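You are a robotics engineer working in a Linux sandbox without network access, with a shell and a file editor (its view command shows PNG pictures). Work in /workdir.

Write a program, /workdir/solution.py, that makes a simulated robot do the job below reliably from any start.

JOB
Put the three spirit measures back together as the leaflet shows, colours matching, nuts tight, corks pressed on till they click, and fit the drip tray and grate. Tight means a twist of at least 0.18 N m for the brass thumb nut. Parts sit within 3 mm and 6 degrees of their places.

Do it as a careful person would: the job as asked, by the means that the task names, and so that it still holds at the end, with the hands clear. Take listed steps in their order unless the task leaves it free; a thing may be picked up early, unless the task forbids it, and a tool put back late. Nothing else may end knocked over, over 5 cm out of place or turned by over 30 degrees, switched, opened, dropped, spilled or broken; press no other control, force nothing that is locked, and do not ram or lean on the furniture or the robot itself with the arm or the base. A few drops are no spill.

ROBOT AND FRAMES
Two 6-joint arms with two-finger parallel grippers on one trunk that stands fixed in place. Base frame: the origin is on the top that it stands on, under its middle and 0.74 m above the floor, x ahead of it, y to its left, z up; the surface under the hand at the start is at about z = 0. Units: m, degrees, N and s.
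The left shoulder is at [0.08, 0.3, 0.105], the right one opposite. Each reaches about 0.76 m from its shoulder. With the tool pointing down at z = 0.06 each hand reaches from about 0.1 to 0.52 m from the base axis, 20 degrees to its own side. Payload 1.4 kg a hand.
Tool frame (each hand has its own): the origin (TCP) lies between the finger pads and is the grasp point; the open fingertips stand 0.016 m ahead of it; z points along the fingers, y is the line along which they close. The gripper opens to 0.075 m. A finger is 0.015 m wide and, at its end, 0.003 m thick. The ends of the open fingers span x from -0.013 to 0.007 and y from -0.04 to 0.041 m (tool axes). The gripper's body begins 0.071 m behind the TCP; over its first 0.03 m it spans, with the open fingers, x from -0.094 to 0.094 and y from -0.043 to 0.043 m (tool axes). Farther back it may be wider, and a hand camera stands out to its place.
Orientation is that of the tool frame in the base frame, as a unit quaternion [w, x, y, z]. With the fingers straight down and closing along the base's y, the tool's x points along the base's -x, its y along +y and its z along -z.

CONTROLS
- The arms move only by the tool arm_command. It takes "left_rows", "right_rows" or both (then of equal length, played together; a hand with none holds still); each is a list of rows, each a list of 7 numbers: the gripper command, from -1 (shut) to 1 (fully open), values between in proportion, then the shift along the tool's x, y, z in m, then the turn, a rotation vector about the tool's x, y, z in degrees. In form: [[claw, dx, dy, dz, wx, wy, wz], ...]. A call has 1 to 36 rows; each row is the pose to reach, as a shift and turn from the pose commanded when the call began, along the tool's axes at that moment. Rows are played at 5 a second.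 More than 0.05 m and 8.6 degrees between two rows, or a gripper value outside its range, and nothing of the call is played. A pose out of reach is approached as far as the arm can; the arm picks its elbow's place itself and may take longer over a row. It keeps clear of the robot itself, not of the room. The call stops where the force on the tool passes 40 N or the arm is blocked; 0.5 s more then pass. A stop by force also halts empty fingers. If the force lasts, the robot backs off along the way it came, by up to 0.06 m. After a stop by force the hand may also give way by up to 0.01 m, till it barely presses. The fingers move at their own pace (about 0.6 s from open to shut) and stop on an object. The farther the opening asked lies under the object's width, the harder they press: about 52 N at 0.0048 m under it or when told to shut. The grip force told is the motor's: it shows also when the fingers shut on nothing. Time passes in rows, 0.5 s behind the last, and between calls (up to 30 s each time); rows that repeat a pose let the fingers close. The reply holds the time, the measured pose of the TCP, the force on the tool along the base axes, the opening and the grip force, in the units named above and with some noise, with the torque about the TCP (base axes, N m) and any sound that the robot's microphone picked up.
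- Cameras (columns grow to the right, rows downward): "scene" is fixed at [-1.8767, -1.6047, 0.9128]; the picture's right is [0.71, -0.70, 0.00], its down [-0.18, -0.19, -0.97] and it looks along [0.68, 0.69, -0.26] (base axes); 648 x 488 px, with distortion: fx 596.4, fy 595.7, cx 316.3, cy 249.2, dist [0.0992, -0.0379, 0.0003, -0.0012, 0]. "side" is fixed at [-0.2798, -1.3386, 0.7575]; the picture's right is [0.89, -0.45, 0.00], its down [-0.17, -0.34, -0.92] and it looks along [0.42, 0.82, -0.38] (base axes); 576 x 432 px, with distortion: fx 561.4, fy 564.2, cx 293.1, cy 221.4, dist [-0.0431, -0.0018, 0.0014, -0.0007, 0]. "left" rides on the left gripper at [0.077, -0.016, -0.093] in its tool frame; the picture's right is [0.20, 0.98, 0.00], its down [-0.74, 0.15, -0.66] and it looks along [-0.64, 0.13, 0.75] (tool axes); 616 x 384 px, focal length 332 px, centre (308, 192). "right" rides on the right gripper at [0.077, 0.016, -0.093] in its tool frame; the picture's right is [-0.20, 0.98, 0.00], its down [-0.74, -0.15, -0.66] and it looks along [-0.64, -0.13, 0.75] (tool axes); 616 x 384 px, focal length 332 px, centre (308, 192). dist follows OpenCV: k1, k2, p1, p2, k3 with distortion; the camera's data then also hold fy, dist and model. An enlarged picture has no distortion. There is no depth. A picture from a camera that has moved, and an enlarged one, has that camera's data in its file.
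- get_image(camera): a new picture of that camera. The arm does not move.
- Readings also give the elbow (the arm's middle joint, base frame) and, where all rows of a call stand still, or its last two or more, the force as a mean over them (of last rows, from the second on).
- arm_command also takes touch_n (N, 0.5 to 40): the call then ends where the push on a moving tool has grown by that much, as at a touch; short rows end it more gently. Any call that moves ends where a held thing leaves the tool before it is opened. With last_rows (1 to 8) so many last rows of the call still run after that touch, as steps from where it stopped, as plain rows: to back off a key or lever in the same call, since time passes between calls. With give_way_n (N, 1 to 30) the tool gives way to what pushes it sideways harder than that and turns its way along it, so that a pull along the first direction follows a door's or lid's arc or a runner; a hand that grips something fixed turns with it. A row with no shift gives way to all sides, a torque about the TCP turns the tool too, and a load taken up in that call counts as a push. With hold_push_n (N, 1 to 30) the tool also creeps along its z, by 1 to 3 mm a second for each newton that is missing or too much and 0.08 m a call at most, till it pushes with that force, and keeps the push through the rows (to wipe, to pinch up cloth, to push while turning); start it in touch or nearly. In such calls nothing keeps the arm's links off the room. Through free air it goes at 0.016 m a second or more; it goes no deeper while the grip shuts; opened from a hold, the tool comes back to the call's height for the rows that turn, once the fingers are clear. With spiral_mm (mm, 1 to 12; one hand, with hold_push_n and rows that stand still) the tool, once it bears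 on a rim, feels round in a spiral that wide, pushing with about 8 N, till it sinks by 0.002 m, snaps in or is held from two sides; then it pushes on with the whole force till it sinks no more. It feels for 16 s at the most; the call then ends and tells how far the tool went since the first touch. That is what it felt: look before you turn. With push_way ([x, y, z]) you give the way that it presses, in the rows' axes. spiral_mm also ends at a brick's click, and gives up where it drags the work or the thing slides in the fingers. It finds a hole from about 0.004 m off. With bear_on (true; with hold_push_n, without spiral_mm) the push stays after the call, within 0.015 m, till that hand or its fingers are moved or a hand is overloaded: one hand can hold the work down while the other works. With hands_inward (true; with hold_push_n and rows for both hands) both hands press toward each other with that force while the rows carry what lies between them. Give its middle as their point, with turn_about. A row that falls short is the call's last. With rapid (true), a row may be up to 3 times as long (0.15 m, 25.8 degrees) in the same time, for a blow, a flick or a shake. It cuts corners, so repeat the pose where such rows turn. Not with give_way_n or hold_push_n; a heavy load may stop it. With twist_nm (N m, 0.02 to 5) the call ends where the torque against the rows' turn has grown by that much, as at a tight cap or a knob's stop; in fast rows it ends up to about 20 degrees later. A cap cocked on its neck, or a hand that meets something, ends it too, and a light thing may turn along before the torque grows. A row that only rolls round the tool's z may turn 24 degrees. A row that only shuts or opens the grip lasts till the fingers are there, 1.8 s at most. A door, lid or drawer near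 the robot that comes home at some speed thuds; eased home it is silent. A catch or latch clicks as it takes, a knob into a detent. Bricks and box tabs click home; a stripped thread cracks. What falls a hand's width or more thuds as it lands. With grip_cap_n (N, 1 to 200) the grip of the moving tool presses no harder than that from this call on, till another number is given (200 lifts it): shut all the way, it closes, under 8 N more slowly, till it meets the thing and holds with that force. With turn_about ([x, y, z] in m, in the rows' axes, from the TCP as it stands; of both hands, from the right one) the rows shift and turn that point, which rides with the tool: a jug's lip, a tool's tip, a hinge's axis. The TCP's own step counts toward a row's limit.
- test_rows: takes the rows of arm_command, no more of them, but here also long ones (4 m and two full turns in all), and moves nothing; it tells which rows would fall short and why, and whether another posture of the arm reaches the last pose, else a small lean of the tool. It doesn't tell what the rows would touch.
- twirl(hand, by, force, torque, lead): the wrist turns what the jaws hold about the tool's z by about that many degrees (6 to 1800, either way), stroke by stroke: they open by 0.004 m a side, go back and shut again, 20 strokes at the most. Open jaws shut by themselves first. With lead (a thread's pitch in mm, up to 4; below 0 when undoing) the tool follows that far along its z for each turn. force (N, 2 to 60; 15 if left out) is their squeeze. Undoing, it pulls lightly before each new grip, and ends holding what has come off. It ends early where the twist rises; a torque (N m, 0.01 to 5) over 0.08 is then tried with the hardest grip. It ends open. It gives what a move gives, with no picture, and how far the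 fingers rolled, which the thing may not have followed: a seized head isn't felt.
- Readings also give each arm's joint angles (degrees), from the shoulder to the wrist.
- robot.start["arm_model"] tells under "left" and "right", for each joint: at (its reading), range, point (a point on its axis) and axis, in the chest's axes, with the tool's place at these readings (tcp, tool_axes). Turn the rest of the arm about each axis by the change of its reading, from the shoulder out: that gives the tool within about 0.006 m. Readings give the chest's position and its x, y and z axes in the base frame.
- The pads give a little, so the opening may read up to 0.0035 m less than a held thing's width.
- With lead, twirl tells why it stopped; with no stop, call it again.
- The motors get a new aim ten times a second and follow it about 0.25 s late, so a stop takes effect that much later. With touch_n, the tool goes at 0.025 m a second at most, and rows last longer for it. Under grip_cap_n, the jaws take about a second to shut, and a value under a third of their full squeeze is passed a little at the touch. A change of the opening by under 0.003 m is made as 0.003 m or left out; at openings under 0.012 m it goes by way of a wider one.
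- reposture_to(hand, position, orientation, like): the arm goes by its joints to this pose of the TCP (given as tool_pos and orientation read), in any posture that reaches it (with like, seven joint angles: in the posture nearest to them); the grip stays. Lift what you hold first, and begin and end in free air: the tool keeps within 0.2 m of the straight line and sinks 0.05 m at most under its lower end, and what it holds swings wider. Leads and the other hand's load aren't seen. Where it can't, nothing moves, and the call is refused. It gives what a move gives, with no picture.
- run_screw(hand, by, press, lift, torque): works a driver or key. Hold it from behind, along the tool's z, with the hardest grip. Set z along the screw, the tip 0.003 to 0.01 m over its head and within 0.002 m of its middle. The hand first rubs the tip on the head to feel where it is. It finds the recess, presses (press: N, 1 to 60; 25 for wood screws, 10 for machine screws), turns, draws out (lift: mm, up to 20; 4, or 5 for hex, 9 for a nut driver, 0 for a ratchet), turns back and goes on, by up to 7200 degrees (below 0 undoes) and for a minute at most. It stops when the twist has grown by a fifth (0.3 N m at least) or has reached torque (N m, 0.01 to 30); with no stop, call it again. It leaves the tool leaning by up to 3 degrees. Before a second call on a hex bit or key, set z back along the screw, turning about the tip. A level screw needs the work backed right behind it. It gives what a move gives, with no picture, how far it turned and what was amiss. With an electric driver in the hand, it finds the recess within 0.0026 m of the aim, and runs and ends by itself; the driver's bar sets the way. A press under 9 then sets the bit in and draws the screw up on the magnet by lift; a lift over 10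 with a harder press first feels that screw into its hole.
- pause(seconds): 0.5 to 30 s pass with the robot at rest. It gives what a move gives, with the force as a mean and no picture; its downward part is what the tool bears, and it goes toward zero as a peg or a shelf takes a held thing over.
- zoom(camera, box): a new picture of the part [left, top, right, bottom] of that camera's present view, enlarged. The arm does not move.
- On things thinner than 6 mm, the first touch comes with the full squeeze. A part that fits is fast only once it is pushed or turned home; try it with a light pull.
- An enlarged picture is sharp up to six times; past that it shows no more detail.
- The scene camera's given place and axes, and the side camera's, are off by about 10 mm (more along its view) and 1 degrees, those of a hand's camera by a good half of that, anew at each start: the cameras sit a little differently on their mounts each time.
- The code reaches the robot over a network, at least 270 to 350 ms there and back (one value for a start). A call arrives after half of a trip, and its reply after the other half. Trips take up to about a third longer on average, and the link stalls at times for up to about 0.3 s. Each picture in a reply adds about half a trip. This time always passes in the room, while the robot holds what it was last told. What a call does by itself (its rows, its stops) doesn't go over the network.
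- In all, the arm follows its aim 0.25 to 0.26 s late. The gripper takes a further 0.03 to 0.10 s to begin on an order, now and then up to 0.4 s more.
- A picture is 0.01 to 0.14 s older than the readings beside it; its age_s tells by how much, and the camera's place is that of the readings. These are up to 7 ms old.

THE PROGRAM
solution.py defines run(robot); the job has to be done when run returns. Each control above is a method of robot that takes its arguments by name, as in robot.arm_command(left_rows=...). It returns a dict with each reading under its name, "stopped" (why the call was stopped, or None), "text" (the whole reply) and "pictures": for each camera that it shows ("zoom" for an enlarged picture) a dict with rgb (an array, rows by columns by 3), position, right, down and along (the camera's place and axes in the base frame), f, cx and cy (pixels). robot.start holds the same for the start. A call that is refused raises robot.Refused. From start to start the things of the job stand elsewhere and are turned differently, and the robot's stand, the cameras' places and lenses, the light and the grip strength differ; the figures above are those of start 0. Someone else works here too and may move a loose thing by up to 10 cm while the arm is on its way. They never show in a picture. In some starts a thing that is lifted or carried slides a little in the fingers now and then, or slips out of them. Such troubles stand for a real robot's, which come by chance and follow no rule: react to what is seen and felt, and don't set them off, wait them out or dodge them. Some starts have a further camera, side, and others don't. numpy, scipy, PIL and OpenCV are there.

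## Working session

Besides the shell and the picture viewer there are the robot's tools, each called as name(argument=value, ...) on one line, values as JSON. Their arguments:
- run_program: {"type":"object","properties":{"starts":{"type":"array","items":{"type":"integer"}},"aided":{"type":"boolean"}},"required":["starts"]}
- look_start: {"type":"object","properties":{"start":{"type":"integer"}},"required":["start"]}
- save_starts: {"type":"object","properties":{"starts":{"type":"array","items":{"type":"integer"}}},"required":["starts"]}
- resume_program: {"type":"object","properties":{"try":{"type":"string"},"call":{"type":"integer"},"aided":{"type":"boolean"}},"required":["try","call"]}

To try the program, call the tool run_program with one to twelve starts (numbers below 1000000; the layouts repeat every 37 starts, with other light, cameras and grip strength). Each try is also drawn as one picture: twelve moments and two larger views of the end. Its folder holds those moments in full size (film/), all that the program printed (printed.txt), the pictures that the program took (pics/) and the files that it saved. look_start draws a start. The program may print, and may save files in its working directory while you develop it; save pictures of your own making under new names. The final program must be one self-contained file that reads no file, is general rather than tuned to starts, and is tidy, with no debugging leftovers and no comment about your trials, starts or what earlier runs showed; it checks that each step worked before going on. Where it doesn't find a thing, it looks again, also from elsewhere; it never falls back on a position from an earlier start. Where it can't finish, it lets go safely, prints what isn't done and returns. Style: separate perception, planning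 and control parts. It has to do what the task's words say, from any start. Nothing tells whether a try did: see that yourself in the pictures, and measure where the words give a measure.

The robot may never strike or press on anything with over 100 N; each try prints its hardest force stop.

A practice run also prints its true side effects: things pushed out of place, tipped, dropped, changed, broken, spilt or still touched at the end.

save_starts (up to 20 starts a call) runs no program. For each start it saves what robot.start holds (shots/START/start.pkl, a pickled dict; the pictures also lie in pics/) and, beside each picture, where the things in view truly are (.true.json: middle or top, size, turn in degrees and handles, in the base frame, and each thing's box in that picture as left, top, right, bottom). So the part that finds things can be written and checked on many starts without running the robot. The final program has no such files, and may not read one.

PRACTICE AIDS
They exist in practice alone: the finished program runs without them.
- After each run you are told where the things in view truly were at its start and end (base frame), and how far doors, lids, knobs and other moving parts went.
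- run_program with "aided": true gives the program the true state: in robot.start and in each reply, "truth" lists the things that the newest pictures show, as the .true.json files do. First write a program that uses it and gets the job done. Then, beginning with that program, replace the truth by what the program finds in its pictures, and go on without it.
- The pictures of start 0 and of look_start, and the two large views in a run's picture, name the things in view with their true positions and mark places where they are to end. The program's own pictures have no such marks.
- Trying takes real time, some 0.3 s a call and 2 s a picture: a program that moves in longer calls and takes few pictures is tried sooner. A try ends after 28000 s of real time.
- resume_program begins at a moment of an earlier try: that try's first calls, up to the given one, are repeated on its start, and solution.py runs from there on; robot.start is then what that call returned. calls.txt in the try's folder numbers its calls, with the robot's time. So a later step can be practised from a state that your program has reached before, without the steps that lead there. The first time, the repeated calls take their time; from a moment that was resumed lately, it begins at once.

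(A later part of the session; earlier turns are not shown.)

```bash
cd /workdir; cat src/find.py src/scene.py
```

```text
# ---------------------------------------------------------------- perception: finding things on the table
# A tint is log(red / green) and log(blue / green); pictures carry it as the difference from the table's.

GREY = np.array([0.17, 0.11])
HUES = {'red': (-19, 15), 'orange': (-49, -19), 'tan': (-67, -49), 'yellow': (-105, -67),
        'green': (-165, -125), 'blue': (105, 155)}
BAND_TINTS = {'red': unit([1.1, 0.0]), 'green': unit([-0.56, -0.42]), 'yellow': unit([0.37, -0.97])}
OPAQUE = [RING, FLOAT, NUT, CORK, *HEADS.values()]
RESTING = np.array([0.01, 0.01, 0.004, 0.015, 0.015, 0.25])      # how far a part may lie from where it was spotted


def tint_of(rgb):
    tone = np.log(cv2.GaussianBlur(np.asarray(rgb, np.float32), (0, 0), 1.0) + 5)
    return tone[..., 0:3:2] - tone[..., 1:2]


def table_tint(rgb):
    """The commonest greenish tint of a picture."""
    tints, middle = tint_of(rgb).reshape(-1, 2), np.array([-0.14, -0.12], np.float32)
    for radius in (0.12, 0.09, 0.06):
        middle = np.median(tints[np.linalg.norm(tints - middle, axis=1) < radius], axis=0)
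    return middle


def bare_mask(picture):
    return (np.linalg.norm(picture.tint, axis=2) < 0.085) & (picture.blocked == 0)


def has_colour(tints, colour):
    red, blue = np.moveaxis(tints - GREY, -1, 0)
    hue, (low, high) = np.degrees(np.arctan2(blue, red)), HUES[colour]
    return (hue > low) & (hue <= high) & (np.hypot(red, blue) > (0.33 if colour == 'green' else 0.2))


def disc(radius):
    return cv2.getStructuringElement(cv2.MORPH_ELLIPSE, (2 * radius + 1, 2 * radius + 1))


class Part:
    """A part as it was seen; the larger 'trust', the better the sighting; 'sure' after a close look."""

    def __init__(self, kind, pose, trust=1.0):
        self.kind, self.pose, self.trust, self.sure = kind, pose, trust, False

    @property
    def middle(self):
        return self.pose @ self.kind.middle

    @property
    def upright(self):
        return abs(self.pose.R[2, 2]) > 0.7

    def at_rest(self):
        """The same part in the nearest way of resting on a level top."""
        rest = max(self.kind.rests, key=lambda rest: -abs(rest.R[2, 2] - self.pose.R[2, 2]))
        if self.kind.round:
            yaw = 0.0 if self.upright else heading_of(self.pose.R[:, 2])
        else:
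            yaw = heading_of(self.pose.R[:, 0])
        R = about(2, yaw) @ rest.R
        return Part(self.kind, Pose(self.middle - R @ self.kind.middle, R), self.trust)


def relatives(kind):
    """The kinds that this one may be mistaken for from afar."""
    if kind in TUBES.values():
        return list(TUBES.values())
    return [other for other in OPAQUE + [TRAY, GRATE] if other.colour == kind.colour]


def within_reach(point):
    return 0.06 < min(np.linalg.norm((point - base)[:2]) for base in ARM_BASE.values()) < 0.72


def turned_about(pose, pivot, degrees):
    return [pose.nudged(np.r_[0, 0, 0, 0, 0, np.radians(turn)], pivot) for turn in degrees]


def resting(rest, point, yaw=0.0):
    return Pose((point[0], point[1], 0), about(2, yaw)) @ rest


def resting_at(picture, pixel, kind, rest, yaw=0.0):
    """The pose of a part on the table whose middle shows at that pixel."""
    return resting(rest, picture.on_level(pixel, (rest @ kind.middle)[2]), yaw)


def ways_to_rest(kind, step=np.pi / 6):
    """Each rest with the yaws that look different."""
    lying = [(rest, np.arange(0, 2 * np.pi, step) if abs(rest.R[2, 2]) < 0.5 else [0.0]) for rest in kind.rests]
    return [(rest, yaw) for rest, yaws in lying for yaw in yaws]


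def tints_at(picture, points):
    """The tints at those of the points that show."""
    pixels = picture.project(points)
    return picture.sample(picture.tint, pixels[None])[0][picture.shows(pixels)]


def band_share(picture, kind, pose):
    """From 0 to 1: how clearly the near side of a tube shows bands of its colour in their places."""
    around = heading_of(pose.inv() @ picture.camera.p) + np.linspace(-1.0, 1.0, 11)
    ring = np.c_[np.cos(around), np.sin(around), 0 * around] * kind.half_size[0]
    shares = []
    for z in (np.mean(BAND), kind.height - np.mean(BAND)):
        band, below, above = (tints_at(picture, pose @ (ring + (z + dz) * UP)) for dz in (0, -0.008, 0.008))
        if min(len(band), len(below), len(above)) > 2:
            contrast = np.median(band, axis=0) - np.median(np.vstack([below, above]), axis=0)
            shares.append(np.clip((3 * contrast @ BAND_TINTS[kind.colour] - 2 * np.linalg.norm(contrast)) / 0.06, 0, 1))
    return np.mean(shares) if shares else 0.0


def colour_share(picture, kind, pose):
    """From 0 to 1: how much of an opaque part shows its colour."""
    tints = tints_at(picture, pose @ (kind.middle + (kind.hull - kind.middle) * (0.8, 0.8, 0.5)))
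    return min(1.0, has_colour(tints, kind.colour).mean() / 0.6) if len(tints) else 0.0


def outline_mask(picture, kind, pose, grow=0.0):
    """The pixels that a part covers, when it is grown on all sides."""
    pixels = picture.project(pose @ (kind.hull + grow * unit(kind.hull - kind.middle) + grow * np.sign(kind.hull) * (not kind.round)))
    mask = np.zeros_like(picture.blocked)
    cv2.fillConvexPoly(mask, cv2.convexHull(pixels.clip(-2e4, 2e4).round().astype(np.int32)), 1)
    return (mask > 0) & (picture.blocked == 0)


def lies_free(picture, kind, pose):
    """From 0 to 1: whether there is table round the part, and whether that shows through it if it is a tube."""
    inside, off_table = outline_mask(picture, kind, pose), np.linalg.norm(picture.tint, axis=2)
    rim = outline_mask(picture, kind, pose, 0.012) & ~outline_mask(picture, kind, pose, 0.004)
    if not inside.any() or not rim.any():
        return 0.0
    clear = np.mean(off_table[inside] < 0.1)
    return np.clip(min(np.mean(off_table[rim] < 0.085) - 0.5, clear - 0.2 if kind in TUBES.values() else 0.7 - clear) / 0.3, 0, 1)


def likeness(picture, kind, fit):
    """From 0 to 1: how well the fitted part agrees with the picture in edges and in colour."""
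    if fit.count < 12 or kind.colour is None:
        return fit.support * (fit.count >= 12)
    return fit.support * (0.5 + 0.5 * (band_share if kind in TUBES.values() else colour_share)(picture, kind, fit.pose))


def fit_part(picture, kind, pose, reach, spread=RESTING, turns=(0,), others=()):
    """The part near that pose; it is sought in one picture and then fitted to the others as well."""
    middle = pose @ kind.middle
    fit = fit_shape([picture, *others], kind.shape, pose, spread, middle, reach, turned_about(pose, middle, turns), 0.0012)
    return Part(kind, fit.pose, likeness(picture, kind, fit))


def identify(picture, part, kinds):
    """Of those kinds, the one that explains a close picture of a spotted part best, with its pose."""
    def attempts(kind, rest):
        if not kind.round:
            return [fit_part(picture, kind, part.pose, 0.025, turns=range(-6, 7, 2))]
        lying = abs(rest.R[2, 2]) < 0.5
        return [fit_part(picture, kind, resting(rest, part.middle, yaw), 0.02 + kind.height / 4, turns=range(-40, 41, 10) if lying else (0,))
                for yaw in np.arange(4 if lying else 1) * np.pi / 2]

    options = [option for kind in kinds for option in attempts(kind, kind.rests[kind is CORK])]
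    if max(option.trust for option in options) < 0.72:
        options += [option for kind in kinds for rest in kind.rests if rest is not kind.rests[kind is CORK]
                    for option in attempts(kind, rest)]
    return max(options, key=lambda option: option.trust).at_rest()


def seek_over(picture, kind, goal, highest):
    """The part that has been left at its goal, or hangs over it, up to so high and perhaps askew."""
    spread = [0.003, 0.003, 0.01, 0.2, 0.2, 0.05] if kind.round else [0.01, 0.01, 0.006, 0.1, 0.05, 0.05]
    options = []
    for height in np.arange(0, highest, 0.012):
        level = goal.raised(height)
        middle = level @ kind.middle
        askew = [level.nudged(np.r_[0, 0, 0, tilt * np.cos(way), tilt * np.sin(way), 0], middle)
                 for tilt in (0.2, 0.4) for way in np.arange(8) * np.pi / 4]
        for starts in ([level], askew if kind.round else turned_about(level, middle, range(-8, 9, 2))):
            fit = fit_shape([picture], kind.shape, level, spread, middle, 0.008 if kind.round else 0.02, starts, 0.0012)
            options.append(Part(kind, fit.pose, likeness(picture, kind, fit)))
    return max(options, key=lambda part: part.trust)


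def opaque_parts(picture):
    """The coloured parts that lie free in the picture, told apart by hue and outline."""
    bare, found = bare_mask(picture), []
    for colour in HUES:
        mask = cv2.morphologyEx(has_colour(picture.tint, colour).astype(np.uint8), cv2.MORPH_OPEN, disc(1))
        for contour in cv2.findContours(mask, cv2.RETR_EXTERNAL, cv2.CHAIN_APPROX_NONE)[0]:
            outline = cv2.convexHull(contour)[:, 0].astype(np.float32)
            moments = cv2.moments(outline)
            if moments['m00'] < 40:
                continue
            pixel = np.array([moments['m10'], moments['m01']]) / moments['m00']
            outward = unit(contour[:, 0] - pixel)
            around = contour[:, 0] + 5 * outward
            if picture.ray(pixel)[2] > -0.3 or picture.shows(around).mean() < 0.8:
                continue
            if picture.sample(bare.astype(np.uint8), around[None]).mean() < 0.4:
                continue
            options = []
            for kind in (kind for kind in OPAQUE if kind.colour == colour):
                for rest, yaw in ways_to_rest(kind):
                    pose = resting_at(picture, pixel, kind, rest, yaw)
                    model = cv2.convexHull(picture.project(pose @ kind.hull).astype(np.float32))
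                    shared = cv2.intersectConvexConvex(outline, model)[0]
                    overlap = shared / (moments['m00'] + cv2.contourArea(model) - shared)
                    usual = rest is kind.rests[kind is CORK]
                    options.append(Part(kind, pose, overlap - 0.08 * (not usual)))
            found.append(max(options, key=lambda part: part.trust))
    return [part for part in found if part.trust > 0.62 and within_reach(part.middle)]


def tube_parts(picture, kinds, toppled):
    """The tubes of those kinds in the picture: fine lines on the table that fit a tube's outline and bands."""
    detail = np.linalg.norm(cv2.GaussianBlur(picture.tone, (0, 0), 0.6) - cv2.GaussianBlur(picture.tone, (0, 0), 2.5), axis=2)
    solid = ((np.linalg.norm(picture.tint, axis=2) > 0.1) | (picture.blocked > 0)).astype(np.uint8)
    free = cv2.dilate(cv2.morphologyEx(solid, cv2.MORPH_OPEN, disc(4)), disc(5)) == 0
    if not free.any():
        return []
    size = 0.012 * picture.f / picture.camera.p[2]
    lines = cv2.GaussianBlur(np.minimum(detail - np.median(detail[free]), 0.04) * free, (0, 0), size)
    v, u = np.nonzero((lines == cv2.dilate(lines, disc(int(size)))) & (lines > 0.004))
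    found = []
    for pixel in np.c_[u, v][np.argsort(-lines[v, u])][:8]:
        if picture.ray(pixel)[2] < -0.4 and within_reach(picture.on_level(pixel, 0.03)):
            options = [fit_part(picture, kind, resting_at(picture, pixel, kind, Pose()), 0.025) for kind in kinds]
            options += [fit_part(picture, kind, resting_at(picture, pixel, kind, kind.rests[1], yaw), 0.03, turns=range(-25, 26, 10))
                        for kind in kinds if toppled for yaw in np.arange(3) * np.pi / 3]
            found.append(max(options, key=lambda part: part.trust))
            found[-1].trust *= lies_free(picture, found[-1].kind, found[-1].pose)
    return [part for part in found if part.trust > 0.2]


class Ground:
    """The table from above, put together from pictures: where it was seen bare, and where only covered."""

    def __init__(self, frame, low, high, step):
        self.frame, self.low, self.step = frame, np.array(low), step
        x, y = np.meshgrid(np.arange(low[0], high[0], step), np.arange(low[1], high[1], step), indexing='ij')
        self.points = frame @ np.stack([x, y, 0 * x], axis=-1)
        self.bare, self.grey = np.zeros((2,) + x.shape, bool)

    def take_in(self, pictures):
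        for picture in pictures:
            pixels = picture.project(self.points)
            shown, tint = picture.shows(pixels), picture.sample(picture.tint, pixels)
            self.bare |= shown & (np.linalg.norm(tint, axis=2) < 0.085)
            self.grey |= shown & (np.linalg.norm(tint - GREY, axis=2) < 0.14)
        self.grey &= ~self.bare

    def cells(self, points):
        index = np.round(((self.frame.inv() @ points)[..., :2] - self.low) / self.step).astype(int)
        return tuple(np.moveaxis(np.clip(index, 0, np.subtract(self.bare.shape, 1)), -1, 0))

    def near(self, point, radius):
        return np.linalg.norm(self.points[..., :2] - point[:2], axis=2) < radius

    def slabs(self, half_size, count):
        """The likeliest poses of a grey rectangle that has bare table round it, the best first."""
        margin = int((np.hypot(*half_size) + 0.03) / self.step)
        x, y = np.mgrid[-margin:margin + 1, -margin:margin + 1] * self.step
        grey, bare = self.grey.astype(np.float32), self.bare.astype(np.float32)
        yaws, scores = np.radians(np.arange(0, 180, 4)), []
        for yaw in yaws:
            out = np.maximum(np.abs(x * np.cos(yaw) + y * np.sin(yaw)) - half_size[0],
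                             np.abs(y * np.cos(yaw) - x * np.sin(yaw)) - half_size[1])
            inside, rim = ((mask / mask.sum()).astype(np.float32) for mask in (out < -0.006, (out > 0.004) & (out < 0.022)))
            scores.append(np.minimum(cv2.filter2D(grey - bare, -1, inside), cv2.filter2D(bare - grey, -1, rim) + 0.15))
        best, poses = np.max(scores, axis=0), []
        for base in ARM_BASE.values():
            best[self.near(base, 0.09)] = -1
        while len(poses) < count and best.max() > 0.3:
            cell = np.unravel_index(best.argmax(), best.shape)
            poses.append(Pose(self.points[cell], about(2, yaws[np.argmax([score[cell] for score in scores])])))
            best[self.near(self.points[cell], 0.1)] = -1
        return poses


def clearest(pictures, points, count):
    """The pictures that show the points best."""
    def merit(picture):
        return picture.shows(picture.project(points)).mean() - 0.5 * np.linalg.norm(picture.camera.p - points.mean(0))
    return sorted(pictures, key=merit, reverse=True)[:count]


def ground_of(pictures):
    ground = Ground(Pose(), (-0.3, -0.85), (0.85, 0.85), 0.005)
    ground.take_in(pictures)
    return ground


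def find_station(pictures):
    """How well the station fits one hand's pictures, and its pose in them."""
    middle, half = np.add(PLATE_LOW, PLATE_HIGH) / 2 * (1, 1, 0), np.subtract(PLATE_HIGH, PLATE_LOW)[:2] / 2
    shape, found = base_shape(), [(0.0, None)]
    for slab in ground_of(pictures).slabs(half, 2):
        for pose in turned_about(slab @ Pose(-middle), slab.p, (0, 180)):
            for picture in clearest(pictures, pose @ shape.rows[::20, :3], 2):
                fit = fit_shape([picture], shape, pose, [0.03, 0.03, 0.02, 0.06, 0.06, 0.3], reach=0.04, blur=0.006,
                                starts=turned_about(pose, slab.p, range(-20, 21, 4)))
                found.append((fit.support * min(1, fit.count / 400), fit.pose))
    return max(found, key=lambda pair: pair[0])


def long_parts(pictures):
    """The tray and the grate, as far as the pictures show them."""
    found = []
    for slab in ground_of(pictures).slabs((0.025, 0.108), 4):
        for picture in clearest(pictures, slab @ (TRAY.cells * (1.3, 1.1, 1)), 2):
            part = max((fit_part(picture, kind, slab, 0.02, turns=range(-8, 9, 2)) for kind in (TRAY, GRATE)),
                       key=lambda part: part.trust)
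            shown = picture.shows(picture.project(part.pose @ part.kind.cells)).mean()
            part.trust *= shown * lies_free(picture, part.kind, part.pose)
            found.append(part)
    return [part for part in found if part.trust > 0.45]


class Room:
    """What stands on and behind the table besides the job's things, as a field of distances.

    Whatever hides the table is taken to rise steeply from its front edge; behind the table stands the wall."""

    STEP, STEEPNESS, LOW_THING = 0.01, 3.3, 0.03

    def __init__(self, station):
        self.ground = Ground(station, (-0.9, -1.1), (0.7, 1.2), self.STEP)
        self.known, self.height, self.field = np.zeros_like(self.ground.bare), None, None
        self.known[self.ground.cells(station @ np.mgrid[-0.1:0.09:0.02, -0.14:0.15:0.02, 0:1].reshape(3, -1).T)] = True

    def take_in(self, pictures, parts):
        ground = self.ground
        ground.take_in(pictures)
        for part in parts:
            self.known[ground.cells(part.pose @ part.kind.cells)] = True
        clear = ndimage.binary_opening(ground.bare, disc(1)) | ndimage.binary_dilation(self.known, disc(3))
        for point in (np.zeros(3), *ARM_BASE.values()):
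            clear |= ground.near(point, 0.13)
        row = np.arange(len(clear))[:, None]
        last_clear = np.maximum.accumulate(np.where(clear, row, -1), axis=0)
        height = np.where(last_clear < 0, 0, (row - last_clear) * self.STEP * self.STEEPNESS)
        self.height = np.maximum(ndimage.grey_opening(height, size=(1, 6)), height.clip(None, self.LOW_THING))
        back = last_clear[-1]
        self.height[int(np.median(back[back > np.percentile(back, 90) - 8])):] = 1
        free = (np.arange(70) + 0.5) * self.STEP > self.height[..., None]
        self.field = ((ndimage.distance_transform_edt(free) - 0.7) * self.STEP).astype(np.float32)

    def distance(self, points):
        cells = (self.ground.frame.inv() @ points - (*self.ground.low, self.STEP / 2)) / self.STEP
        return ndimage.map_coordinates(self.field, cells.T, order=1, mode='nearest')


# ---------------------------------------------------------------- perception: what is where

KIT_RADIUS = 0.64           # farther from the station, things belong to other jobs


def overlap(one, other):
    """Whether two sightings claim the same place."""
    if one.kind.round and other.kind.round:
        return np.linalg.norm((one.middle - other.middle)[:2]) < 0.03
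    a, b = ((part.pose @ part.kind.cells)[:, :2] for part in (one, other))
    return np.linalg.norm(a[:, None] - b, axis=2).min() < 0.008


def is_gone(picture, part):
    """Whether the picture shows bare table where an opaque part was."""
    shown = picture.shows(picture.project(part.pose @ part.kind.hull)).mean()
    if part.kind in TUBES.values() or shown < (1 if part.kind.round else 0.5):
        return False
    return bare_mask(picture)[outline_mask(picture, part.kind, part.pose, 0.004)].mean() > 0.95


class Scene:
    """The station with what is fitted to it, the loose parts and the room."""

    def __init__(self):
        self.calibration = Calibration()
        self.fitted = []                # kind, place
        self.loose = []
        self.dismissed = []             # sightings that a close look did not bear out
        self.fallen = set()             # kinds that may lie toppled
        self.tray_offset = Pose()
        self.room = None

    @property
    def station(self):
        return self.calibration.station

    def goal(self, kind, place):
        return self.station @ goal_of(kind, place) @ (self.tray_offset if kind is GRATE else Pose())

    def station_shape(self):
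        shape = base_shape()
        for kind, place in self.fitted:
            shape.include(kind.shape, goal_of(kind, place).p, weight=0.35)
        return shape

    def locate_station(self, pictures, pivot=None):
        """Fits the station to pictures from one posture, learns from that and corrects their cameras."""
        calibration, hand, reading = self.calibration, pictures[0].hand, pictures[0].reading
        pivot = self.station @ (0, 0, 0.1) if pivot is None else pivot
        spread, shape = calibration.spread(hand, reading, pivot), self.station_shape()
        doubt = np.sqrt(np.diag(spread))
        turns = (0, -3, 3, -6, 6) if doubt[5] > 0.025 else (0,)
        fit = fit_shape(pictures, shape, self.station, spread, pivot, min(0.08, 3 * doubt[:3].max() + 0.002),
                        turned_about(self.station, pivot, turns), np.clip(doubt[:3].max(), 0.0015, 0.006))
        found = fit.support > (0.5 if doubt[:3].max() > 0.005 else 0.45) and fit.count > 40
        note('  station', hand, 'doubt', doubt[:3] * 1000, 'shift', fit.pose.offset_from(self.station, pivot) * np.repeat((1000, 57.3), 3), round(fit.support, 2), fit.count)
        if found:
            calibration.learn(hand, reading, fit)
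            self.correct(pictures)
        return found

    def correct(self, pictures):
        for picture in pictures:
            picture.camera = self.calibration.camera(picture.hand, picture.reading)

    def on_station(self, point):
        local = (self.station.inv() @ point)[:2]
        return (local > PLATE_LOW[:2]).all() and (local < PLATE_HIGH[:2]).all()

    def without_station(self, picture):
        """A copy of the picture in which the station and the trunk count as hidden."""
        rods = [corners_of((-0.005, y - 0.005, 0.07), (0.005, y + 0.005, ROD_TOP[colour])) for colour, y in ROD_Y.items()]
        bodies = [corners_of(PLATE_LOW, PLATE_HIGH), corners_of(BEAM_LOW, BEAM_HIGH), *rods]
        bodies += [goal_of(kind, place) @ kind.hull for kind, place in self.fitted]
        return picture.without(corners_of((-0.035, -0.035, 0), (0.035, 0.035, 0.1)), *(self.station @ body for body in bodies))

    def missing(self, kinds):
        """Those of the kinds of which not all parts are fitted or have been seen from near."""
        known = [kind for kind, _ in self.fitted] + [part.kind for part in self.loose if part.sure]
        return [kind for kind in kinds if known.count(kind) < NEEDED[kind]]

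    def sightings_in(self, pictures):
        tubes, found = self.missing(TUBES.values()), []
        for picture in pictures:
            for part in opaque_parts(picture) + (tube_parts(picture, tubes, self.fallen & set(tubes)) if tubes else []):
                part.trust *= min(1.0, 0.4 / np.linalg.norm(part.middle - picture.camera.p))
                found.append(part)
        for hand in {picture.hand for picture in pictures if self.missing((TRAY, GRATE))}:
            found += long_parts([picture for picture in pictures if picture.hand == hand])
        return [part.at_rest() for part in found
                if not self.on_station(part.middle) and np.linalg.norm(part.middle - self.station.p) < KIT_RADIUS
                and not any(overlap(part, other) and other.kind in relatives(part.kind) for other in self.dismissed)]

    def take_in(self, pictures):
        """Brings the list of loose parts up to date with wide pictures."""
        pictures = [self.without_station(picture) for picture in pictures]
        self.loose = [part for part in self.loose if not any(is_gone(picture, part) for picture in pictures)]
        fresh = []
        for part in sorted(self.sightings_in(pictures), key=lambda part: -part.trust):
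            same = [other for other in self.loose if other.sure and overlap(part, other)]
            if not same and not any(overlap(part, other) for other in fresh):
                fresh.append(part)
        self.loose = fresh + [part for part in self.loose if not any(overlap(part, other) for other in fresh)]

    def confirm(self, part):
        """Takes in a part that was seen from near. With all tubes known, other sightings of tubes were false."""
        part.sure = True
        self.loose = [other for other in self.loose if not overlap(part, other)] + [part]
        if not self.missing(TUBES.values()):
            self.loose = [other for other in self.loose if other.sure or other.kind not in TUBES.values()]

    def candidates(self, kind):
        """The loose parts that are or may be of this kind, the likeliest first."""
        parts = [part for part in self.loose if part.kind is kind or part.kind in relatives(kind) and not part.sure]
        return sorted(parts, key=lambda part: (part.kind is not kind, 0.5 * np.linalg.norm(part.middle - self.station.p) - part.trust))

    def offset(self, part, place):
        """A part's pose in the frame of its place; of its symmetries, the least turned."""
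        poses = self.goal(part.kind, place).inv() @ part.pose @ part.kind.symmetries
        return poses[np.trace(poses.R, axis1=1, axis2=2).argmax()]

    def misfit(self, part, place):
        """How far a part is from its place: sideways and in height (m), and how much it is tilted (radians)."""
        offset, points = self.offset(part, place), part.kind.middle[None] if part.kind.round else part.kind.hull[::2]
        miss = offset @ points - points
        return np.linalg.norm(miss[:, :2], axis=1).max(), miss[:, 2].max(), np.arccos(offset.R[2, 2].clip(-1, 1))

    def sits_right(self, part, place):
        """Whether a part is in its place; a nut or a cork may still have to be driven home."""
        aside, over, tilt = self.misfit(part, place)
        spare = 0.009 if part.kind in (NUT, CORK) else 0.0
        return aside < 0.0032 and -0.004 < over < 0.003 + spare and tilt < np.radians(9 if spare else 6)

    def accept(self, part, place):
        """Notes where the tray has come to sit, for that is where the grate has to go."""
        if part.kind is TRAY:
            offset = self.offset(part, place)
            self.tray_offset = Pose(offset.p.clip(-0.0013, 0.0013) * (1, 1, 0), about(2, heading_of(offset.R[:, 0])))
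```

```bash
cd /workdir; cat src/coll.py src/plan.py
```

```text
# ---------------------------------------------------------------- planning: room and paths

FINGER_BALLS = np.array([       # x, distance outside the pad, z, radius (tool axes)
    [-0.003, 0.0015, 0.012, 0.004], [-0.005, 0.002, 0.005, 0.005], [-0.012, 0.002, -0.002, 0.005],
    [-0.003, 0.002, -0.003, 0.005], [-0.006, 0.004, -0.013, 0.007], [-0.020, 0.004, -0.015, 0.007],
    [-0.007, 0.008, -0.029, 0.010], [-0.028, 0.008, -0.031, 0.010], [-0.008, 0.011, -0.047, 0.013],
    [-0.032, 0.011, -0.047, 0.013], [-0.052, 0.011, -0.049, 0.013], [-0.009, 0.012, -0.066, 0.015],
    [-0.034, 0.012, -0.066, 0.015], [-0.058, 0.012, -0.066, 0.015], [-0.080, 0.012, -0.070, 0.015]])
BODY_BALLS = np.array(
    [[x, y, -0.086, 0.017] for x in (-0.011, -0.034, -0.057, -0.079) for y in (-0.028, 0.0, 0.028)]
    + [[-0.044, 0.0, z, 0.032] for z in (-0.115, -0.14, -0.166)])
CAMERA_BALLS = np.array([[0.0, 0.003, -0.122, 0.008], [0.02, 0.007, -0.117, 0.008], [0.04, 0.011, -0.112, 0.008],
                         [0.06, 0.014, -0.107, 0.008], [0.085, 0.018, -0.103, 0.022]])
TRUNK_POSTS = [(0.0, 0.0, 0.049, 0.042), (0.0, 0.0, 0.041, 0.1)]
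TRUNK_BALLS = np.array([[-0.37 * z, 0.0, 0.1 + z, 0.026] for z in np.arange(0, 0.45, 0.025)] + [[-0.13, 0.0, 0.63, 0.1]])
ARM_RADIUS = 0.044          # of the base column and the upper arm, as the hand has to respect them
FOLD_LIMIT = np.radians(80)     # of the elbow's angle and 0.45 of the wrist's pitch together


def hand_balls(hand, gap, load=None):
    """Balls (x, y, z, radius) in the tool frame that cover the hand and what it holds."""
    finger = FINGER_BALLS + (0, gap / 2, 0, 0)
    balls = [finger, finger * (1, -1, 1, 1), BODY_BALLS, CAMERA_BALLS * (1, side_of(hand), 1, 1)]
    return np.vstack(balls if load is None else balls + [load])


def arm_balls(hand, q, balls):
    """Centres (n, m, 3) and radii (m) of the hand's balls and of those that cover the arm, for postures (n, 6)."""
    (shoulder, elbow, wrist, swing, tcp), axes = arm_frames(hand, q)
    crook = elbow + axes[2] @ (0.04, 0, 0.06)
    links = [(shoulder + (elbow - shoulder) * t, 0.04) for t in (0.4, 0.6, 0.8, 1.0)]
    links += [(crook + (wrist - crook) * t, 0.036) for t in (0.0, 0.25, 0.5, 0.75, 1.0)]
    links += [((wrist + swing) / 2, 0.038), (swing + axes[3] @ (0, 0, 0.055), 0.036)]
    centres = np.concatenate([tcp[:, None] + balls[:, :3] @ axes[4].swapaxes(1, 2),
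                              np.stack([centre for centre, _ in links], axis=1)], axis=1)
    return centres, np.r_[balls[:, 3], [radius for _, radius in links]]


def own_clearance(hand, q, centres, radii):
    """The least gap between the hand's balls and the arm's own base column and upper arm."""
    places, axes = arm_frames(hand, q)
    along, rel = axes[1][:, None, :, 2], centres - places[0][:, None]
    upper = np.linalg.norm(rel - along * (rel * along).sum(-1, keepdims=True).clip(0, UPPER_ARM[2]), axis=-1)
    rel = centres - ARM_BASE[hand]
    column = np.linalg.norm(rel - UP * rel[..., 2:].clip(None, 0), axis=-1)
    return np.minimum((np.minimum(upper, column) - radii).min(1) - ARM_RADIUS, 0.23 * (FOLD_LIMIT - q[:, 2] - 0.45 * q[:, 3]))


class Obstacles:
    """The room and the upright cylinders, boxes and balls that an arm has to keep clear of."""

    def __init__(self, room=None):
        self.room, self.posts, self.boxes, self.balls = room, list(TRUNK_POSTS), [], TRUNK_BALLS

    def add_post(self, x, y, radius, top):
        self.posts.append((x, y, radius, top))

    def add_box(self, pose, low, high):
        self.boxes.append((pose, np.add(low, high) / 2, np.subtract(high, low) / 2))

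    def distance(self, points):
        """From each point (..., 3) to the nearest obstacle."""
        shape, points = points.shape[:-1], points.reshape(-1, 3).astype(np.float32)
        x, y, radius, top = np.array(self.posts, np.float32).T
        out, up = np.hypot(points[:, :1] - x, points[:, 1:2] - y) - radius, points[:, 2:] - top
        nearest = (np.hypot(out.clip(0), up.clip(0)) + np.maximum(out, up).clip(None, 0)).min(1)
        for pose, middle, half in self.boxes:
            out = np.abs((points - pose.p) @ pose.R - middle) - half
            nearest = np.minimum(nearest, np.linalg.norm(out.clip(0), axis=1) + out.max(1).clip(None, 0))
        centres, radii = self.balls[:, :3].astype(np.float32), self.balls[:, 3].astype(np.float32)
        squared = (points ** 2).sum(1)[:, None] - 2 * points @ centres.T + (centres ** 2).sum(1)
        nearest = np.minimum(nearest, (np.sqrt(squared.clip(0)) - radii).min(1))
        if self.room:
            nearest = np.minimum(nearest, self.room.distance(points))
        return nearest.reshape(shape)

    def in_view(self, point, eyes, start):
        """How far the lines of sight from the eyes pass the obstacles by, until they are 'start' from the point."""
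        shares = np.linspace(start / np.linalg.norm(eyes - point, axis=1), 0.9, 14, axis=1)
        return self.distance(point + (eyes - point)[:, None] * shares[..., None]).min(1)

    def clearance(self, hand, q, balls, table_margin=0.0):
        """The least gap between the arm and the obstacles or the table, for postures (n, 6).

        Near the fingertips the table counts as table_margin farther away, so that they may go down to it."""
        q = np.atleast_2d(q)
        valid = joint_room(q) > 0
        gaps = np.full(len(q), -1.0)
        if valid.any():
            centres, radii = arm_balls(hand, q[valid], balls)
            near_tips = np.r_[balls[:, 2] > -0.035, np.zeros(len(radii) - len(balls), bool)]
            above_table = centres[..., 2] + table_margin * near_tips
            gaps[valid] = np.minimum((np.minimum(self.distance(centres), above_table) - radii).min(1),
                                     own_clearance(hand, q[valid], centres[:, :len(balls)], balls[:, 3]))
        return gaps


JOINT_LEVER = np.array([0.45, 0.45, 0.35, 0.3, 0.3, 0.25])     # rough travel of the hand (m) per radian


def travel(a, b):
    return np.linalg.norm((np.asarray(b) - a) * JOINT_LEVER, axis=-1)


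def plan_path(hand, start, goal, obstacles, balls, margin=0.025):
    """Corners of a joint path from start to goal. Close to its ends it may be as tight as they are."""
    ends = np.clip([start, goal], JOINT_LOW + 1e-3, JOINT_HIGH - 1e-3)
    allowed = np.minimum(obstacles.clearance(hand, ends, balls), margin) - 0.002

    def is_free(a, b):
        q = np.linspace(a, b, int(travel(a, b) / 0.012) + 2)
        need = np.minimum(margin, np.minimum(allowed[0] + 0.15 * travel(ends[0], q), allowed[1] + 0.15 * travel(ends[1], q)))
        return (obstacles.clearance(hand, q, balls) >= need).all()

    def shortened(path):
        kept = [0]
        while kept[-1] < len(path) - 1:
            kept.append(next(j for j in range(len(path) - 1, kept[-1], -1)
                             if j == kept[-1] + 1 or is_free(path[kept[-1]], path[j])))
        return [path[i] for i in kept]

    if is_free(*ends):
        return list(ends)
    random = np.random.default_rng(0)
    middle = ends.mean(0)
    lifts = [np.radians([0, -s, -e, 0, 0, 0]) for s, e in ((12, 0), (12, 12), (30, 0), (25, 20), (45, 5))]
    routes = [[middle + lift] for lift in lifts] + [[ends[0] + a, ends[1] + b] for a in lifts for b in lifts]
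    routes += [[end + lift] for end in ends for lift in lifts]
    for route in sorted(([ends[0], *via, ends[1]] for via in routes), key=lambda r: travel(r[:-1], r[1:]).sum()):
        if all(is_free(a, b) for a, b in zip(route, route[1:])):
            return shortened(route)
    trees = [[[ends[0]]], [[ends[1]]]]
    for attempt in range(1200):
        grown, other = trees[attempt % 2], trees[1 - attempt % 2]
        aim = ends[0] + random.uniform(-0.2, 1.2) * (ends[1] - ends[0]) + random.normal(size=6) * 0.5
        branch = min(grown, key=lambda b: travel(b[-1], aim))
        tip = branch[-1] + (aim - branch[-1]) * min(1, 0.12 / travel(branch[-1], aim))
        if is_free(branch[-1], tip):
            grown.append(branch + [tip])
            link = min(other, key=lambda b: travel(b[-1], tip))
            if is_free(tip, link[-1]):
                path = grown[-1] + link[::-1]
                return shortened(path[::-1] if attempt % 2 else path)
    return None


# ---------------------------------------------------------------- planning: grasps, strokes and views

PARKED = (-40, -35, 5, 84, 0, 0)
FINGER_ROOM, RELEASE_ROOM, STAND_OFF, LIFT = 0.016, 0.012, 0.055, 0.05
MOST_STRAIN, RELAY_COST = 12, 2.5
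STROKE_STEP = np.radians(2.5)
STIFFNESS = np.array([80, 80, 80, 10, 10, 10.0])        # of the joints (N m per radian)


def obstacles_in(scene, hand, without=None, bare=None, beside=None):
    """All that is in an arm's way, but for one loose part and for what is at one place.

    The other arm counts as parked, unless it is given."""
    obstacles, station, other = Obstacles(scene.room), scene.station, other_than(hand)
    posture, balls = (beside.posture, beside.balls) if beside else (mirrored(other, PARKED), hand_balls(other, FULL_OPENING))
    centres, radii = arm_balls(other, posture[None], balls[(balls[:, 3] > 0.02) | (np.arange(len(balls)) % 3 == 0)])
    obstacles.balls = np.vstack([obstacles.balls, np.c_[centres[0], radii + 0.02]])
    obstacles.add_post(*ARM_BASE[other][:2], 0.05, 0.15)
    if scene.room is None:
        return obstacles
    obstacles.add_box(station, np.subtract(PLATE_LOW, (0, 0, 0.01)), (*PLATE_HIGH[:2], PLATE_HIGH[2] if bare == 'front' else RIB_TOP))
    obstacles.add_box(station, (*BEAM_LOW[:2], 0), BEAM_HIGH)
    for colour, y in ROD_Y.items():
        obstacles.add_box(station, (-0.052, y - 0.004, 0.046), (0, y + 0.004, 0.066))
        obstacles.add_post(*(station @ (0, y, 0))[:2], 0.004 * (colour != bare), ROD_TOP[colour])
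        obstacles.add_post(*(station @ (0, y, 0))[:2], SEAT_RADIUS * (colour != bare), SEAT_TOP)
    fitted = [Part(kind, scene.goal(kind, place)) for kind, place in scene.fitted if place != bare]
    for part in fitted + [part for part in scene.loose if part is not without]:
        kind = part.kind
        if kind.round and part.upright:
            obstacles.add_post(*part.middle[:2], kind.half_size[0], part.middle[2] + kind.height / 2)
        else:
            obstacles.add_box(part.pose, (*-kind.half_size, 0), (*kind.half_size, kind.height))
    return obstacles


def backed(tool, distance):
    return tool @ Pose((0, 0, -distance))


def strain(hand, stages, obstacles, openings):
    """For arrays of tool poses, one array for each stage of a move: how cramped the move is (inf if impossible)."""
    postures = [inverse(hand, stage.p, stage.R) for stage in stages]
    room = np.min([np.fmin(joint_room(q), np.degrees(q[..., 2]) + 72) for q in postures], axis=0)
    level = np.abs(stages[0].R[..., 2, 1]) < 0.1
    gap = np.where((room > 0) & level, 1.0, 0.0)
    for opening, q in itertools.product(np.unique(openings), postures):
        live = (gap > 0) & (openings == opening)
        if live.any():
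            gap[live] = np.minimum(gap[live], obstacles.clearance(hand, q[live], hand_balls(hand, opening), 0.02))
    return np.where(gap > 0, (0.008 / gap.clip(1e-4)) ** 2 + (7 / room.clip(0.1)) ** 2, np.inf)


def tools_for(kind, pose, grasps):
    """The tool poses for all of a part's symmetries (rows) and the grasps (columns)."""
    return (pose @ kind.symmetries)[:, None] @ grasps


def table_strain(hand, kind, pose, grasps, obstacles):
    """For taking a part from where it lies or setting it down there."""
    tools = tools_for(kind, pose, grasps)
    cost = strain(hand, [tools, backed(tools, STAND_OFF), tools.raised(LIFT)], obstacles, kind.width_in(grasps) + FINGER_ROOM)
    lowest = np.minimum(*((tools @ Pose(corner)).p[..., 2] for corner in FINGER_TIP)) - (pose @ kind.hull)[:, 2].min()
    return np.where(lowest > 0.0005, cost, np.inf)


def rims_of(kind, place):
    """The heights over its place at which a part can catch on the way down, each with the height it goes on to."""
    foot = goal_of(kind, place).p[2]
    if not kind.round:
        wall = TRAY.height - TRAY_FLOOR
        return [(RIB_TOP - foot, 0.0)] if kind is TRAY else [(wall, wall - 0.007), (wall - GRATE_LEGS, 0.0)]
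    top, seat = ROD_TOP[place] - foot, SEAT_TOP - foot
    if kind in TUBES.values():
        return [(seat + FLOAT.height, seat + 0.007), (seat, 0.0)]
    if kind in HEADS.values():
        return [(top, SPIGOT + 0.007), (SPIGOT, 0.0)]
    return [{RING: (seat, 0.002), FLOAT: (top, 0.003), NUT: (top, NUT_REST), CORK: (top, 0.001)}[kind]]


def way_in(hand, kind, place, station):
    """The poses through which a part is brought to its place. A ring goes over its rod aslant."""
    goal = station @ goal_of(kind, place)
    if not kind.round:
        over = rims_of(kind, place)[0][0] + 0.006
        return [goal @ Pose(offset) for offset in ((-0.016, 0, 0.07), (-0.016, 0, over), (0, 0, over), (0, 0, 0))]
    top = ROD_TOP[place] - goal.p[2]
    if kind is RING:
        aslant = turn_by(0.42 * unit(np.cross(goal.p - ARM_BASE[hand], UP)))
        return [Pose(goal.p + (top + 0.02) * UP, aslant @ goal.R), goal.raised(top - 0.05), goal.raised(0.005)]
    return [goal.raised(top + 0.014), goal.raised(max(0.0, top - 0.06) if kind is FLOAT else 0.0)]


def fitting_strain(hand, kind, place, grasps, station, obstacles):
    """For bringing a part to its place and leaving it there."""
    stages = [tools_for(kind, pose, grasps) for pose in way_in(hand, kind, place, station)[::-1]]
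    return strain(hand, stages + [backed(stages[0], 0.04)], obstacles, kind.width + (0.01 if kind.round else 0.006))


def lean_of(grasps):
    return np.arctan2(-grasps.R[..., 2, 0], -grasps.R[..., 2, 2])


def dislike(kind):
    """For each grasp, how far its lean is from the one that serves that kind best."""
    best, weight = {RING: (-25, 2), CORK: (75, 1), TRAY: (0, 1), GRATE: (0, 1)}.get(kind, (25, 1))
    return 0.6 * weight ** 2 * (1 - np.exp(-(wrap(lean_of(kind.grasps) - np.radians(best)) / (0.4 * weight)) ** 2))


def staleness(tools, tried):
    """For an array of tool poses, a cost for being like those that have been tried."""
    return sum(1.5 * np.exp(-(np.linalg.norm(tools.p - tool.p, axis=-1) / 0.04) ** 2 - (3 - (tools.R * tool.R).sum((-2, -1))) / 0.15)
               for tool in tried)


class Move:
    """One pick: the hand, the tool in the part's frame, and where the part is set down if not in its place."""

    def __init__(self, cost, hand, grasp, relay=None):
        self.cost, self.hand, self.grasp, self.relay = cost, hand, grasp, relay


def best_move(hand, kind, taking, leaving, relay=None, extra=0.0):
    total = sum(np.where(cost < MOST_STRAIN, cost, np.inf).min(0) for cost in (taking, leaving)) + dislike(kind)
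    grasp = total.argmin()
    return Move(total[grasp] + extra, hand, kind.symmetries[taking[:, grasp].argmin()] @ kind.grasps[grasp], relay)


def free_poses(scene, kind, obstacles, rests, count=8):
    """Ways to lay a part between the arms, where there is bare table with room round it."""
    points = np.mgrid[0.12:0.52:0.02, -0.34:0.35:0.02, 0.02:0.03].reshape(3, -1).T
    ground = scene.room.ground
    room = obstacles.distance(points * (1, 1, 0.3)).clip(None, 0.08) - kind.half_size.min()
    merit = room - 0.12 * np.linalg.norm((points[:, :2] - (0.3, 0)) * (0.6, 1), axis=1)
    merit[(room < 0.02) | ~ndimage.binary_closing(ground.bare, disc(3))[ground.cells(points)]] = -np.inf
    ways = ways_to_rest(kind) if kind.round else [(kind.rests[0], yaw) for yaw in np.arange(6) * np.pi / 6]
    poses = []
    for _ in range(count):
        if np.isfinite(merit.max()):
            spot = points[merit.argmax()]
            poses += [resting(rest, spot, yaw) for rest, yaw in ways if any(rest is wanted for wanted in rests)]
            merit[np.linalg.norm(points - spot, axis=1) < 0.06] = -np.inf
    return [pose for pose in poses if obstacles.distance(pose @ kind.hull + 0.005 * UP).min() > 0.012]


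def plan_move(scene, part, place, tried):
    """The best next pick toward fitting a part: straight to its place, or to where it can be taken anew."""
    kind, grasps, loose = part.kind, part.kind.grasps, part in scene.loose
    table = {hand: obstacles_in(scene, hand, part, None if loose else place) for hand in HANDS}
    lying = part.pose.raised(0.003 if scene.on_station(part.middle) else -(part.pose @ kind.hull)[:, 2].min())
    taking = {hand: table_strain(hand, kind, lying, grasps, table[hand]) + staleness(tools_for(kind, lying, grasps), tried[hand])
              for hand in HANDS}
    fitting = {hand: fitting_strain(hand, kind, place, grasps, scene.station, obstacles_in(scene, hand, part, place))
               for hand in HANDS}
    moves = [best_move(hand, kind, taking[hand], fitting[hand]) for hand in HANDS]
    able = [hand for hand in HANDS if taking[hand].min() < MOST_STRAIN]
    if loose and able and min(move.cost for move in moves) > RELAY_COST + 1:
        rests = kind.rests[:1] if kind is not CORK and part.pose.R[2, 2] > 0.7 else kind.rests
        for pose in free_poses(scene, kind, table[able[0]], rests):
            there = {hand: table_strain(hand, kind, pose, grasps, table[hand]) for hand in HANDS}
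            onward = min(best_move(hand, kind, there[hand], fitting[hand]).cost for hand in HANDS)
            onward = min(onward, 30 + 10 * np.linalg.norm(pose.p - scene.station.p))
            moves += [best_move(hand, kind, taking[hand], there[hand], pose, onward + RELAY_COST) for hand in able]
    best = min(moves, key=lambda move: move.cost)
    return best if np.isfinite(best.cost) else None


def plan_laying(hand, held, poses, obstacles):
    """The tool's pose that lays the held part in the handiest of these poses, or None."""
    kind, grasp = held.kind, Pose.stack([held.pose.inv()])
    options = []
    for pose in poses:
        tools = tools_for(kind, pose, grasp)[:, 0]
        cost = strain(hand, [tools, backed(tools, 0.045), tools.raised(LIFT)], obstacles, kind.width_in(grasp) + RELEASE_ROOM)
        options.append((cost.min(), tools[cost.argmin()]))
    cost, tool = min(options, key=lambda option: option[0], default=(np.inf, None))
    return tool if np.isfinite(cost) else None


def plan_stroke(scene, place):
    """The hand that can turn a nut farthest at one go, and its tool's poses on the way, in the nut's frame."""
    goal, options = scene.goal(NUT, place), []
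    for hand, lean in itertools.product(HANDS, np.radians([35, 40, 45, 50])):
        turns = heading_of(goal.R.T @ (goal.p - ARM_BASE[hand])) + STROKE_STEP * np.arange(44, -45, -1)
        grasps = Pose(np.zeros((len(turns), 3)), about(2, turns)) @ grasp_at((0, 0, 0), 0, lean, 0)
        stages = [(goal @ grasps).raised(height) for height in (0.003, 0.012)]
        runs, count = ndimage.label(strain(hand, stages, obstacles_in(scene, hand, bare=place), NUT.width + RELEASE_ROOM) < 2)
        options += [(np.sum(runs == run) - 5 * lean, hand, grasps[runs == run]) for run in range(1, count + 1)]
    return max(options, key=lambda option: option[0], default=(0, None, []))[1:]


def clear_view_in(scene, place, hand, stroke):
    """The step of a stroke, near its middle, from which no other measure hides the nut."""
    goal = scene.goal(NUT, place)
    eyes = (goal @ stroke @ nominal_mount(hand)).p
    free = obstacles_in(scene, hand, bare=place).in_view(goal @ NUT.middle, eyes, 0.04).clip(None, 0.025)
    return int(np.argmax(free - 0.0001 * np.abs(np.arange(len(stroke)) - len(stroke) // 2)))


def yielding(hand, q, force):
    """How far each joint has to be commanded ahead for the fingertips to press down with that force."""
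    down = -force * UP
    return jacobian(hand, q).T @ np.r_[down, np.cross(forward(hand, q).R @ FINGER_TIP[0], down)] / STIFFNESS


def plan_press(scene, place):
    """The hand that presses a cork home best, and its tool's pose with the fingertips at the cork's foot."""
    goal, options = scene.goal(CORK, place), []
    for hand in HANDS:
        turn, lean = np.radians(np.mgrid[-60:61:10, 10:61:2.5].reshape(2, -1))
        tools = Pose(np.tile(goal.p, (len(lean), 1)), tool_axes(heading_of(goal.p - ARM_BASE[hand]) + turn, lean))
        tools = tools @ Pose(-FINGER_TIP[0])
        stages = [tools.raised(CORK.height + height) for height in (-0.004, 0.025)]
        cost = strain(hand, stages, obstacles_in(scene, hand, bare=place), 0.004)
        for i in np.flatnonzero(cost < MOST_STRAIN):
            q = inverse(hand, stages[0].p[i], tools.R[i])
            ahead = yielding(hand, q, 25)
            options.append((cost[i] + 6 * np.abs(ahead).max() + max(0, -joint_room(q + ahead)) / 2, hand, goal.inv() @ tools[i]))
    return min(options, key=lambda option: option[0], default=(0, None, None))[1:]


def plan_retreat(hand, tool, obstacles, balls, distance):
    """The tool's pose that far back or up, whichever leaves the arm more room on the way, or None."""
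    options = []
    for upward in (0, 0.5, 1):
        way = unit(upward * UP - (1 - upward) * tool.R[:, 2]) * distance
        q = inverse(hand, tool.p + way * np.linspace(0.25, 1, 4)[:, None], tool.R)
        if (joint_room(q) > 0).all():
            options.append((obstacles.clearance(hand, q, balls, 0.02).clip(None, 0.006).mean() - 0.001 * upward, tool.shifted(way)))
    return max(options, key=lambda option: option[0], default=(0, None))[1]


def view_posture(hand, point, start, obstacles, distance=0.27, elevation=60, azimuth=None, across=np.zeros(3), seed=0):
    """A posture from which the camera has the point in free view, just clear of the fingertips, and its cost.

    It prefers to look from the given azimuth, and across the given direction."""
    random, count, mount = np.random.default_rng(seed), 2500, nominal_mount(hand)
    around = random.uniform(-np.pi, np.pi, count) if azimuth is None else azimuth + random.normal(size=count) * 0.25
    up = np.radians(elevation + 12 * random.normal(size=count)).clip(0.3, 1.5)
    scale = np.exp(0.15 * random.normal(size=count))
    eyes = point + (distance * scale)[:, None] * np.c_[np.cos(around) * np.cos(up), np.sin(around) * np.cos(up), np.sin(up)]
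    R = (about(2, around) @ about(1, -np.pi / 2 - up) @ about(2, random.uniform(-np.pi, np.pi, count))
         @ turn_between(unit([0, -0.18, 1]), UP) @ mount.R.T)
    q = inverse(hand, eyes - R @ mount.p, R)
    cost = ((up - np.radians(elevation)) / 0.3) ** 2 + (np.log(scale) / 0.2) ** 2 + 2 * travel(start, q)
    cost += 8 * (unit(eyes - point) @ across) ** 2
    if azimuth is not None:
        cost += (wrap(around - azimuth) / 0.3) ** 2
    order = np.argsort(np.where((joint_room(q) > 5) & (q[:, 2] > -1.1), cost, np.inf))[:200]
    order = order[(joint_room(q[order]) > 5) & (obstacles.clearance(hand, q[order], hand_balls(hand, FULL_OPENING)) > 0.035)]
    if not len(order):
        return None, np.inf
    cost = cost[order] + 6 * (1 - obstacles.in_view(point, eyes[order], 0.06) / 0.025).clip(0, 1.5)
    return q[order[cost.argmin()]], cost.min()
```

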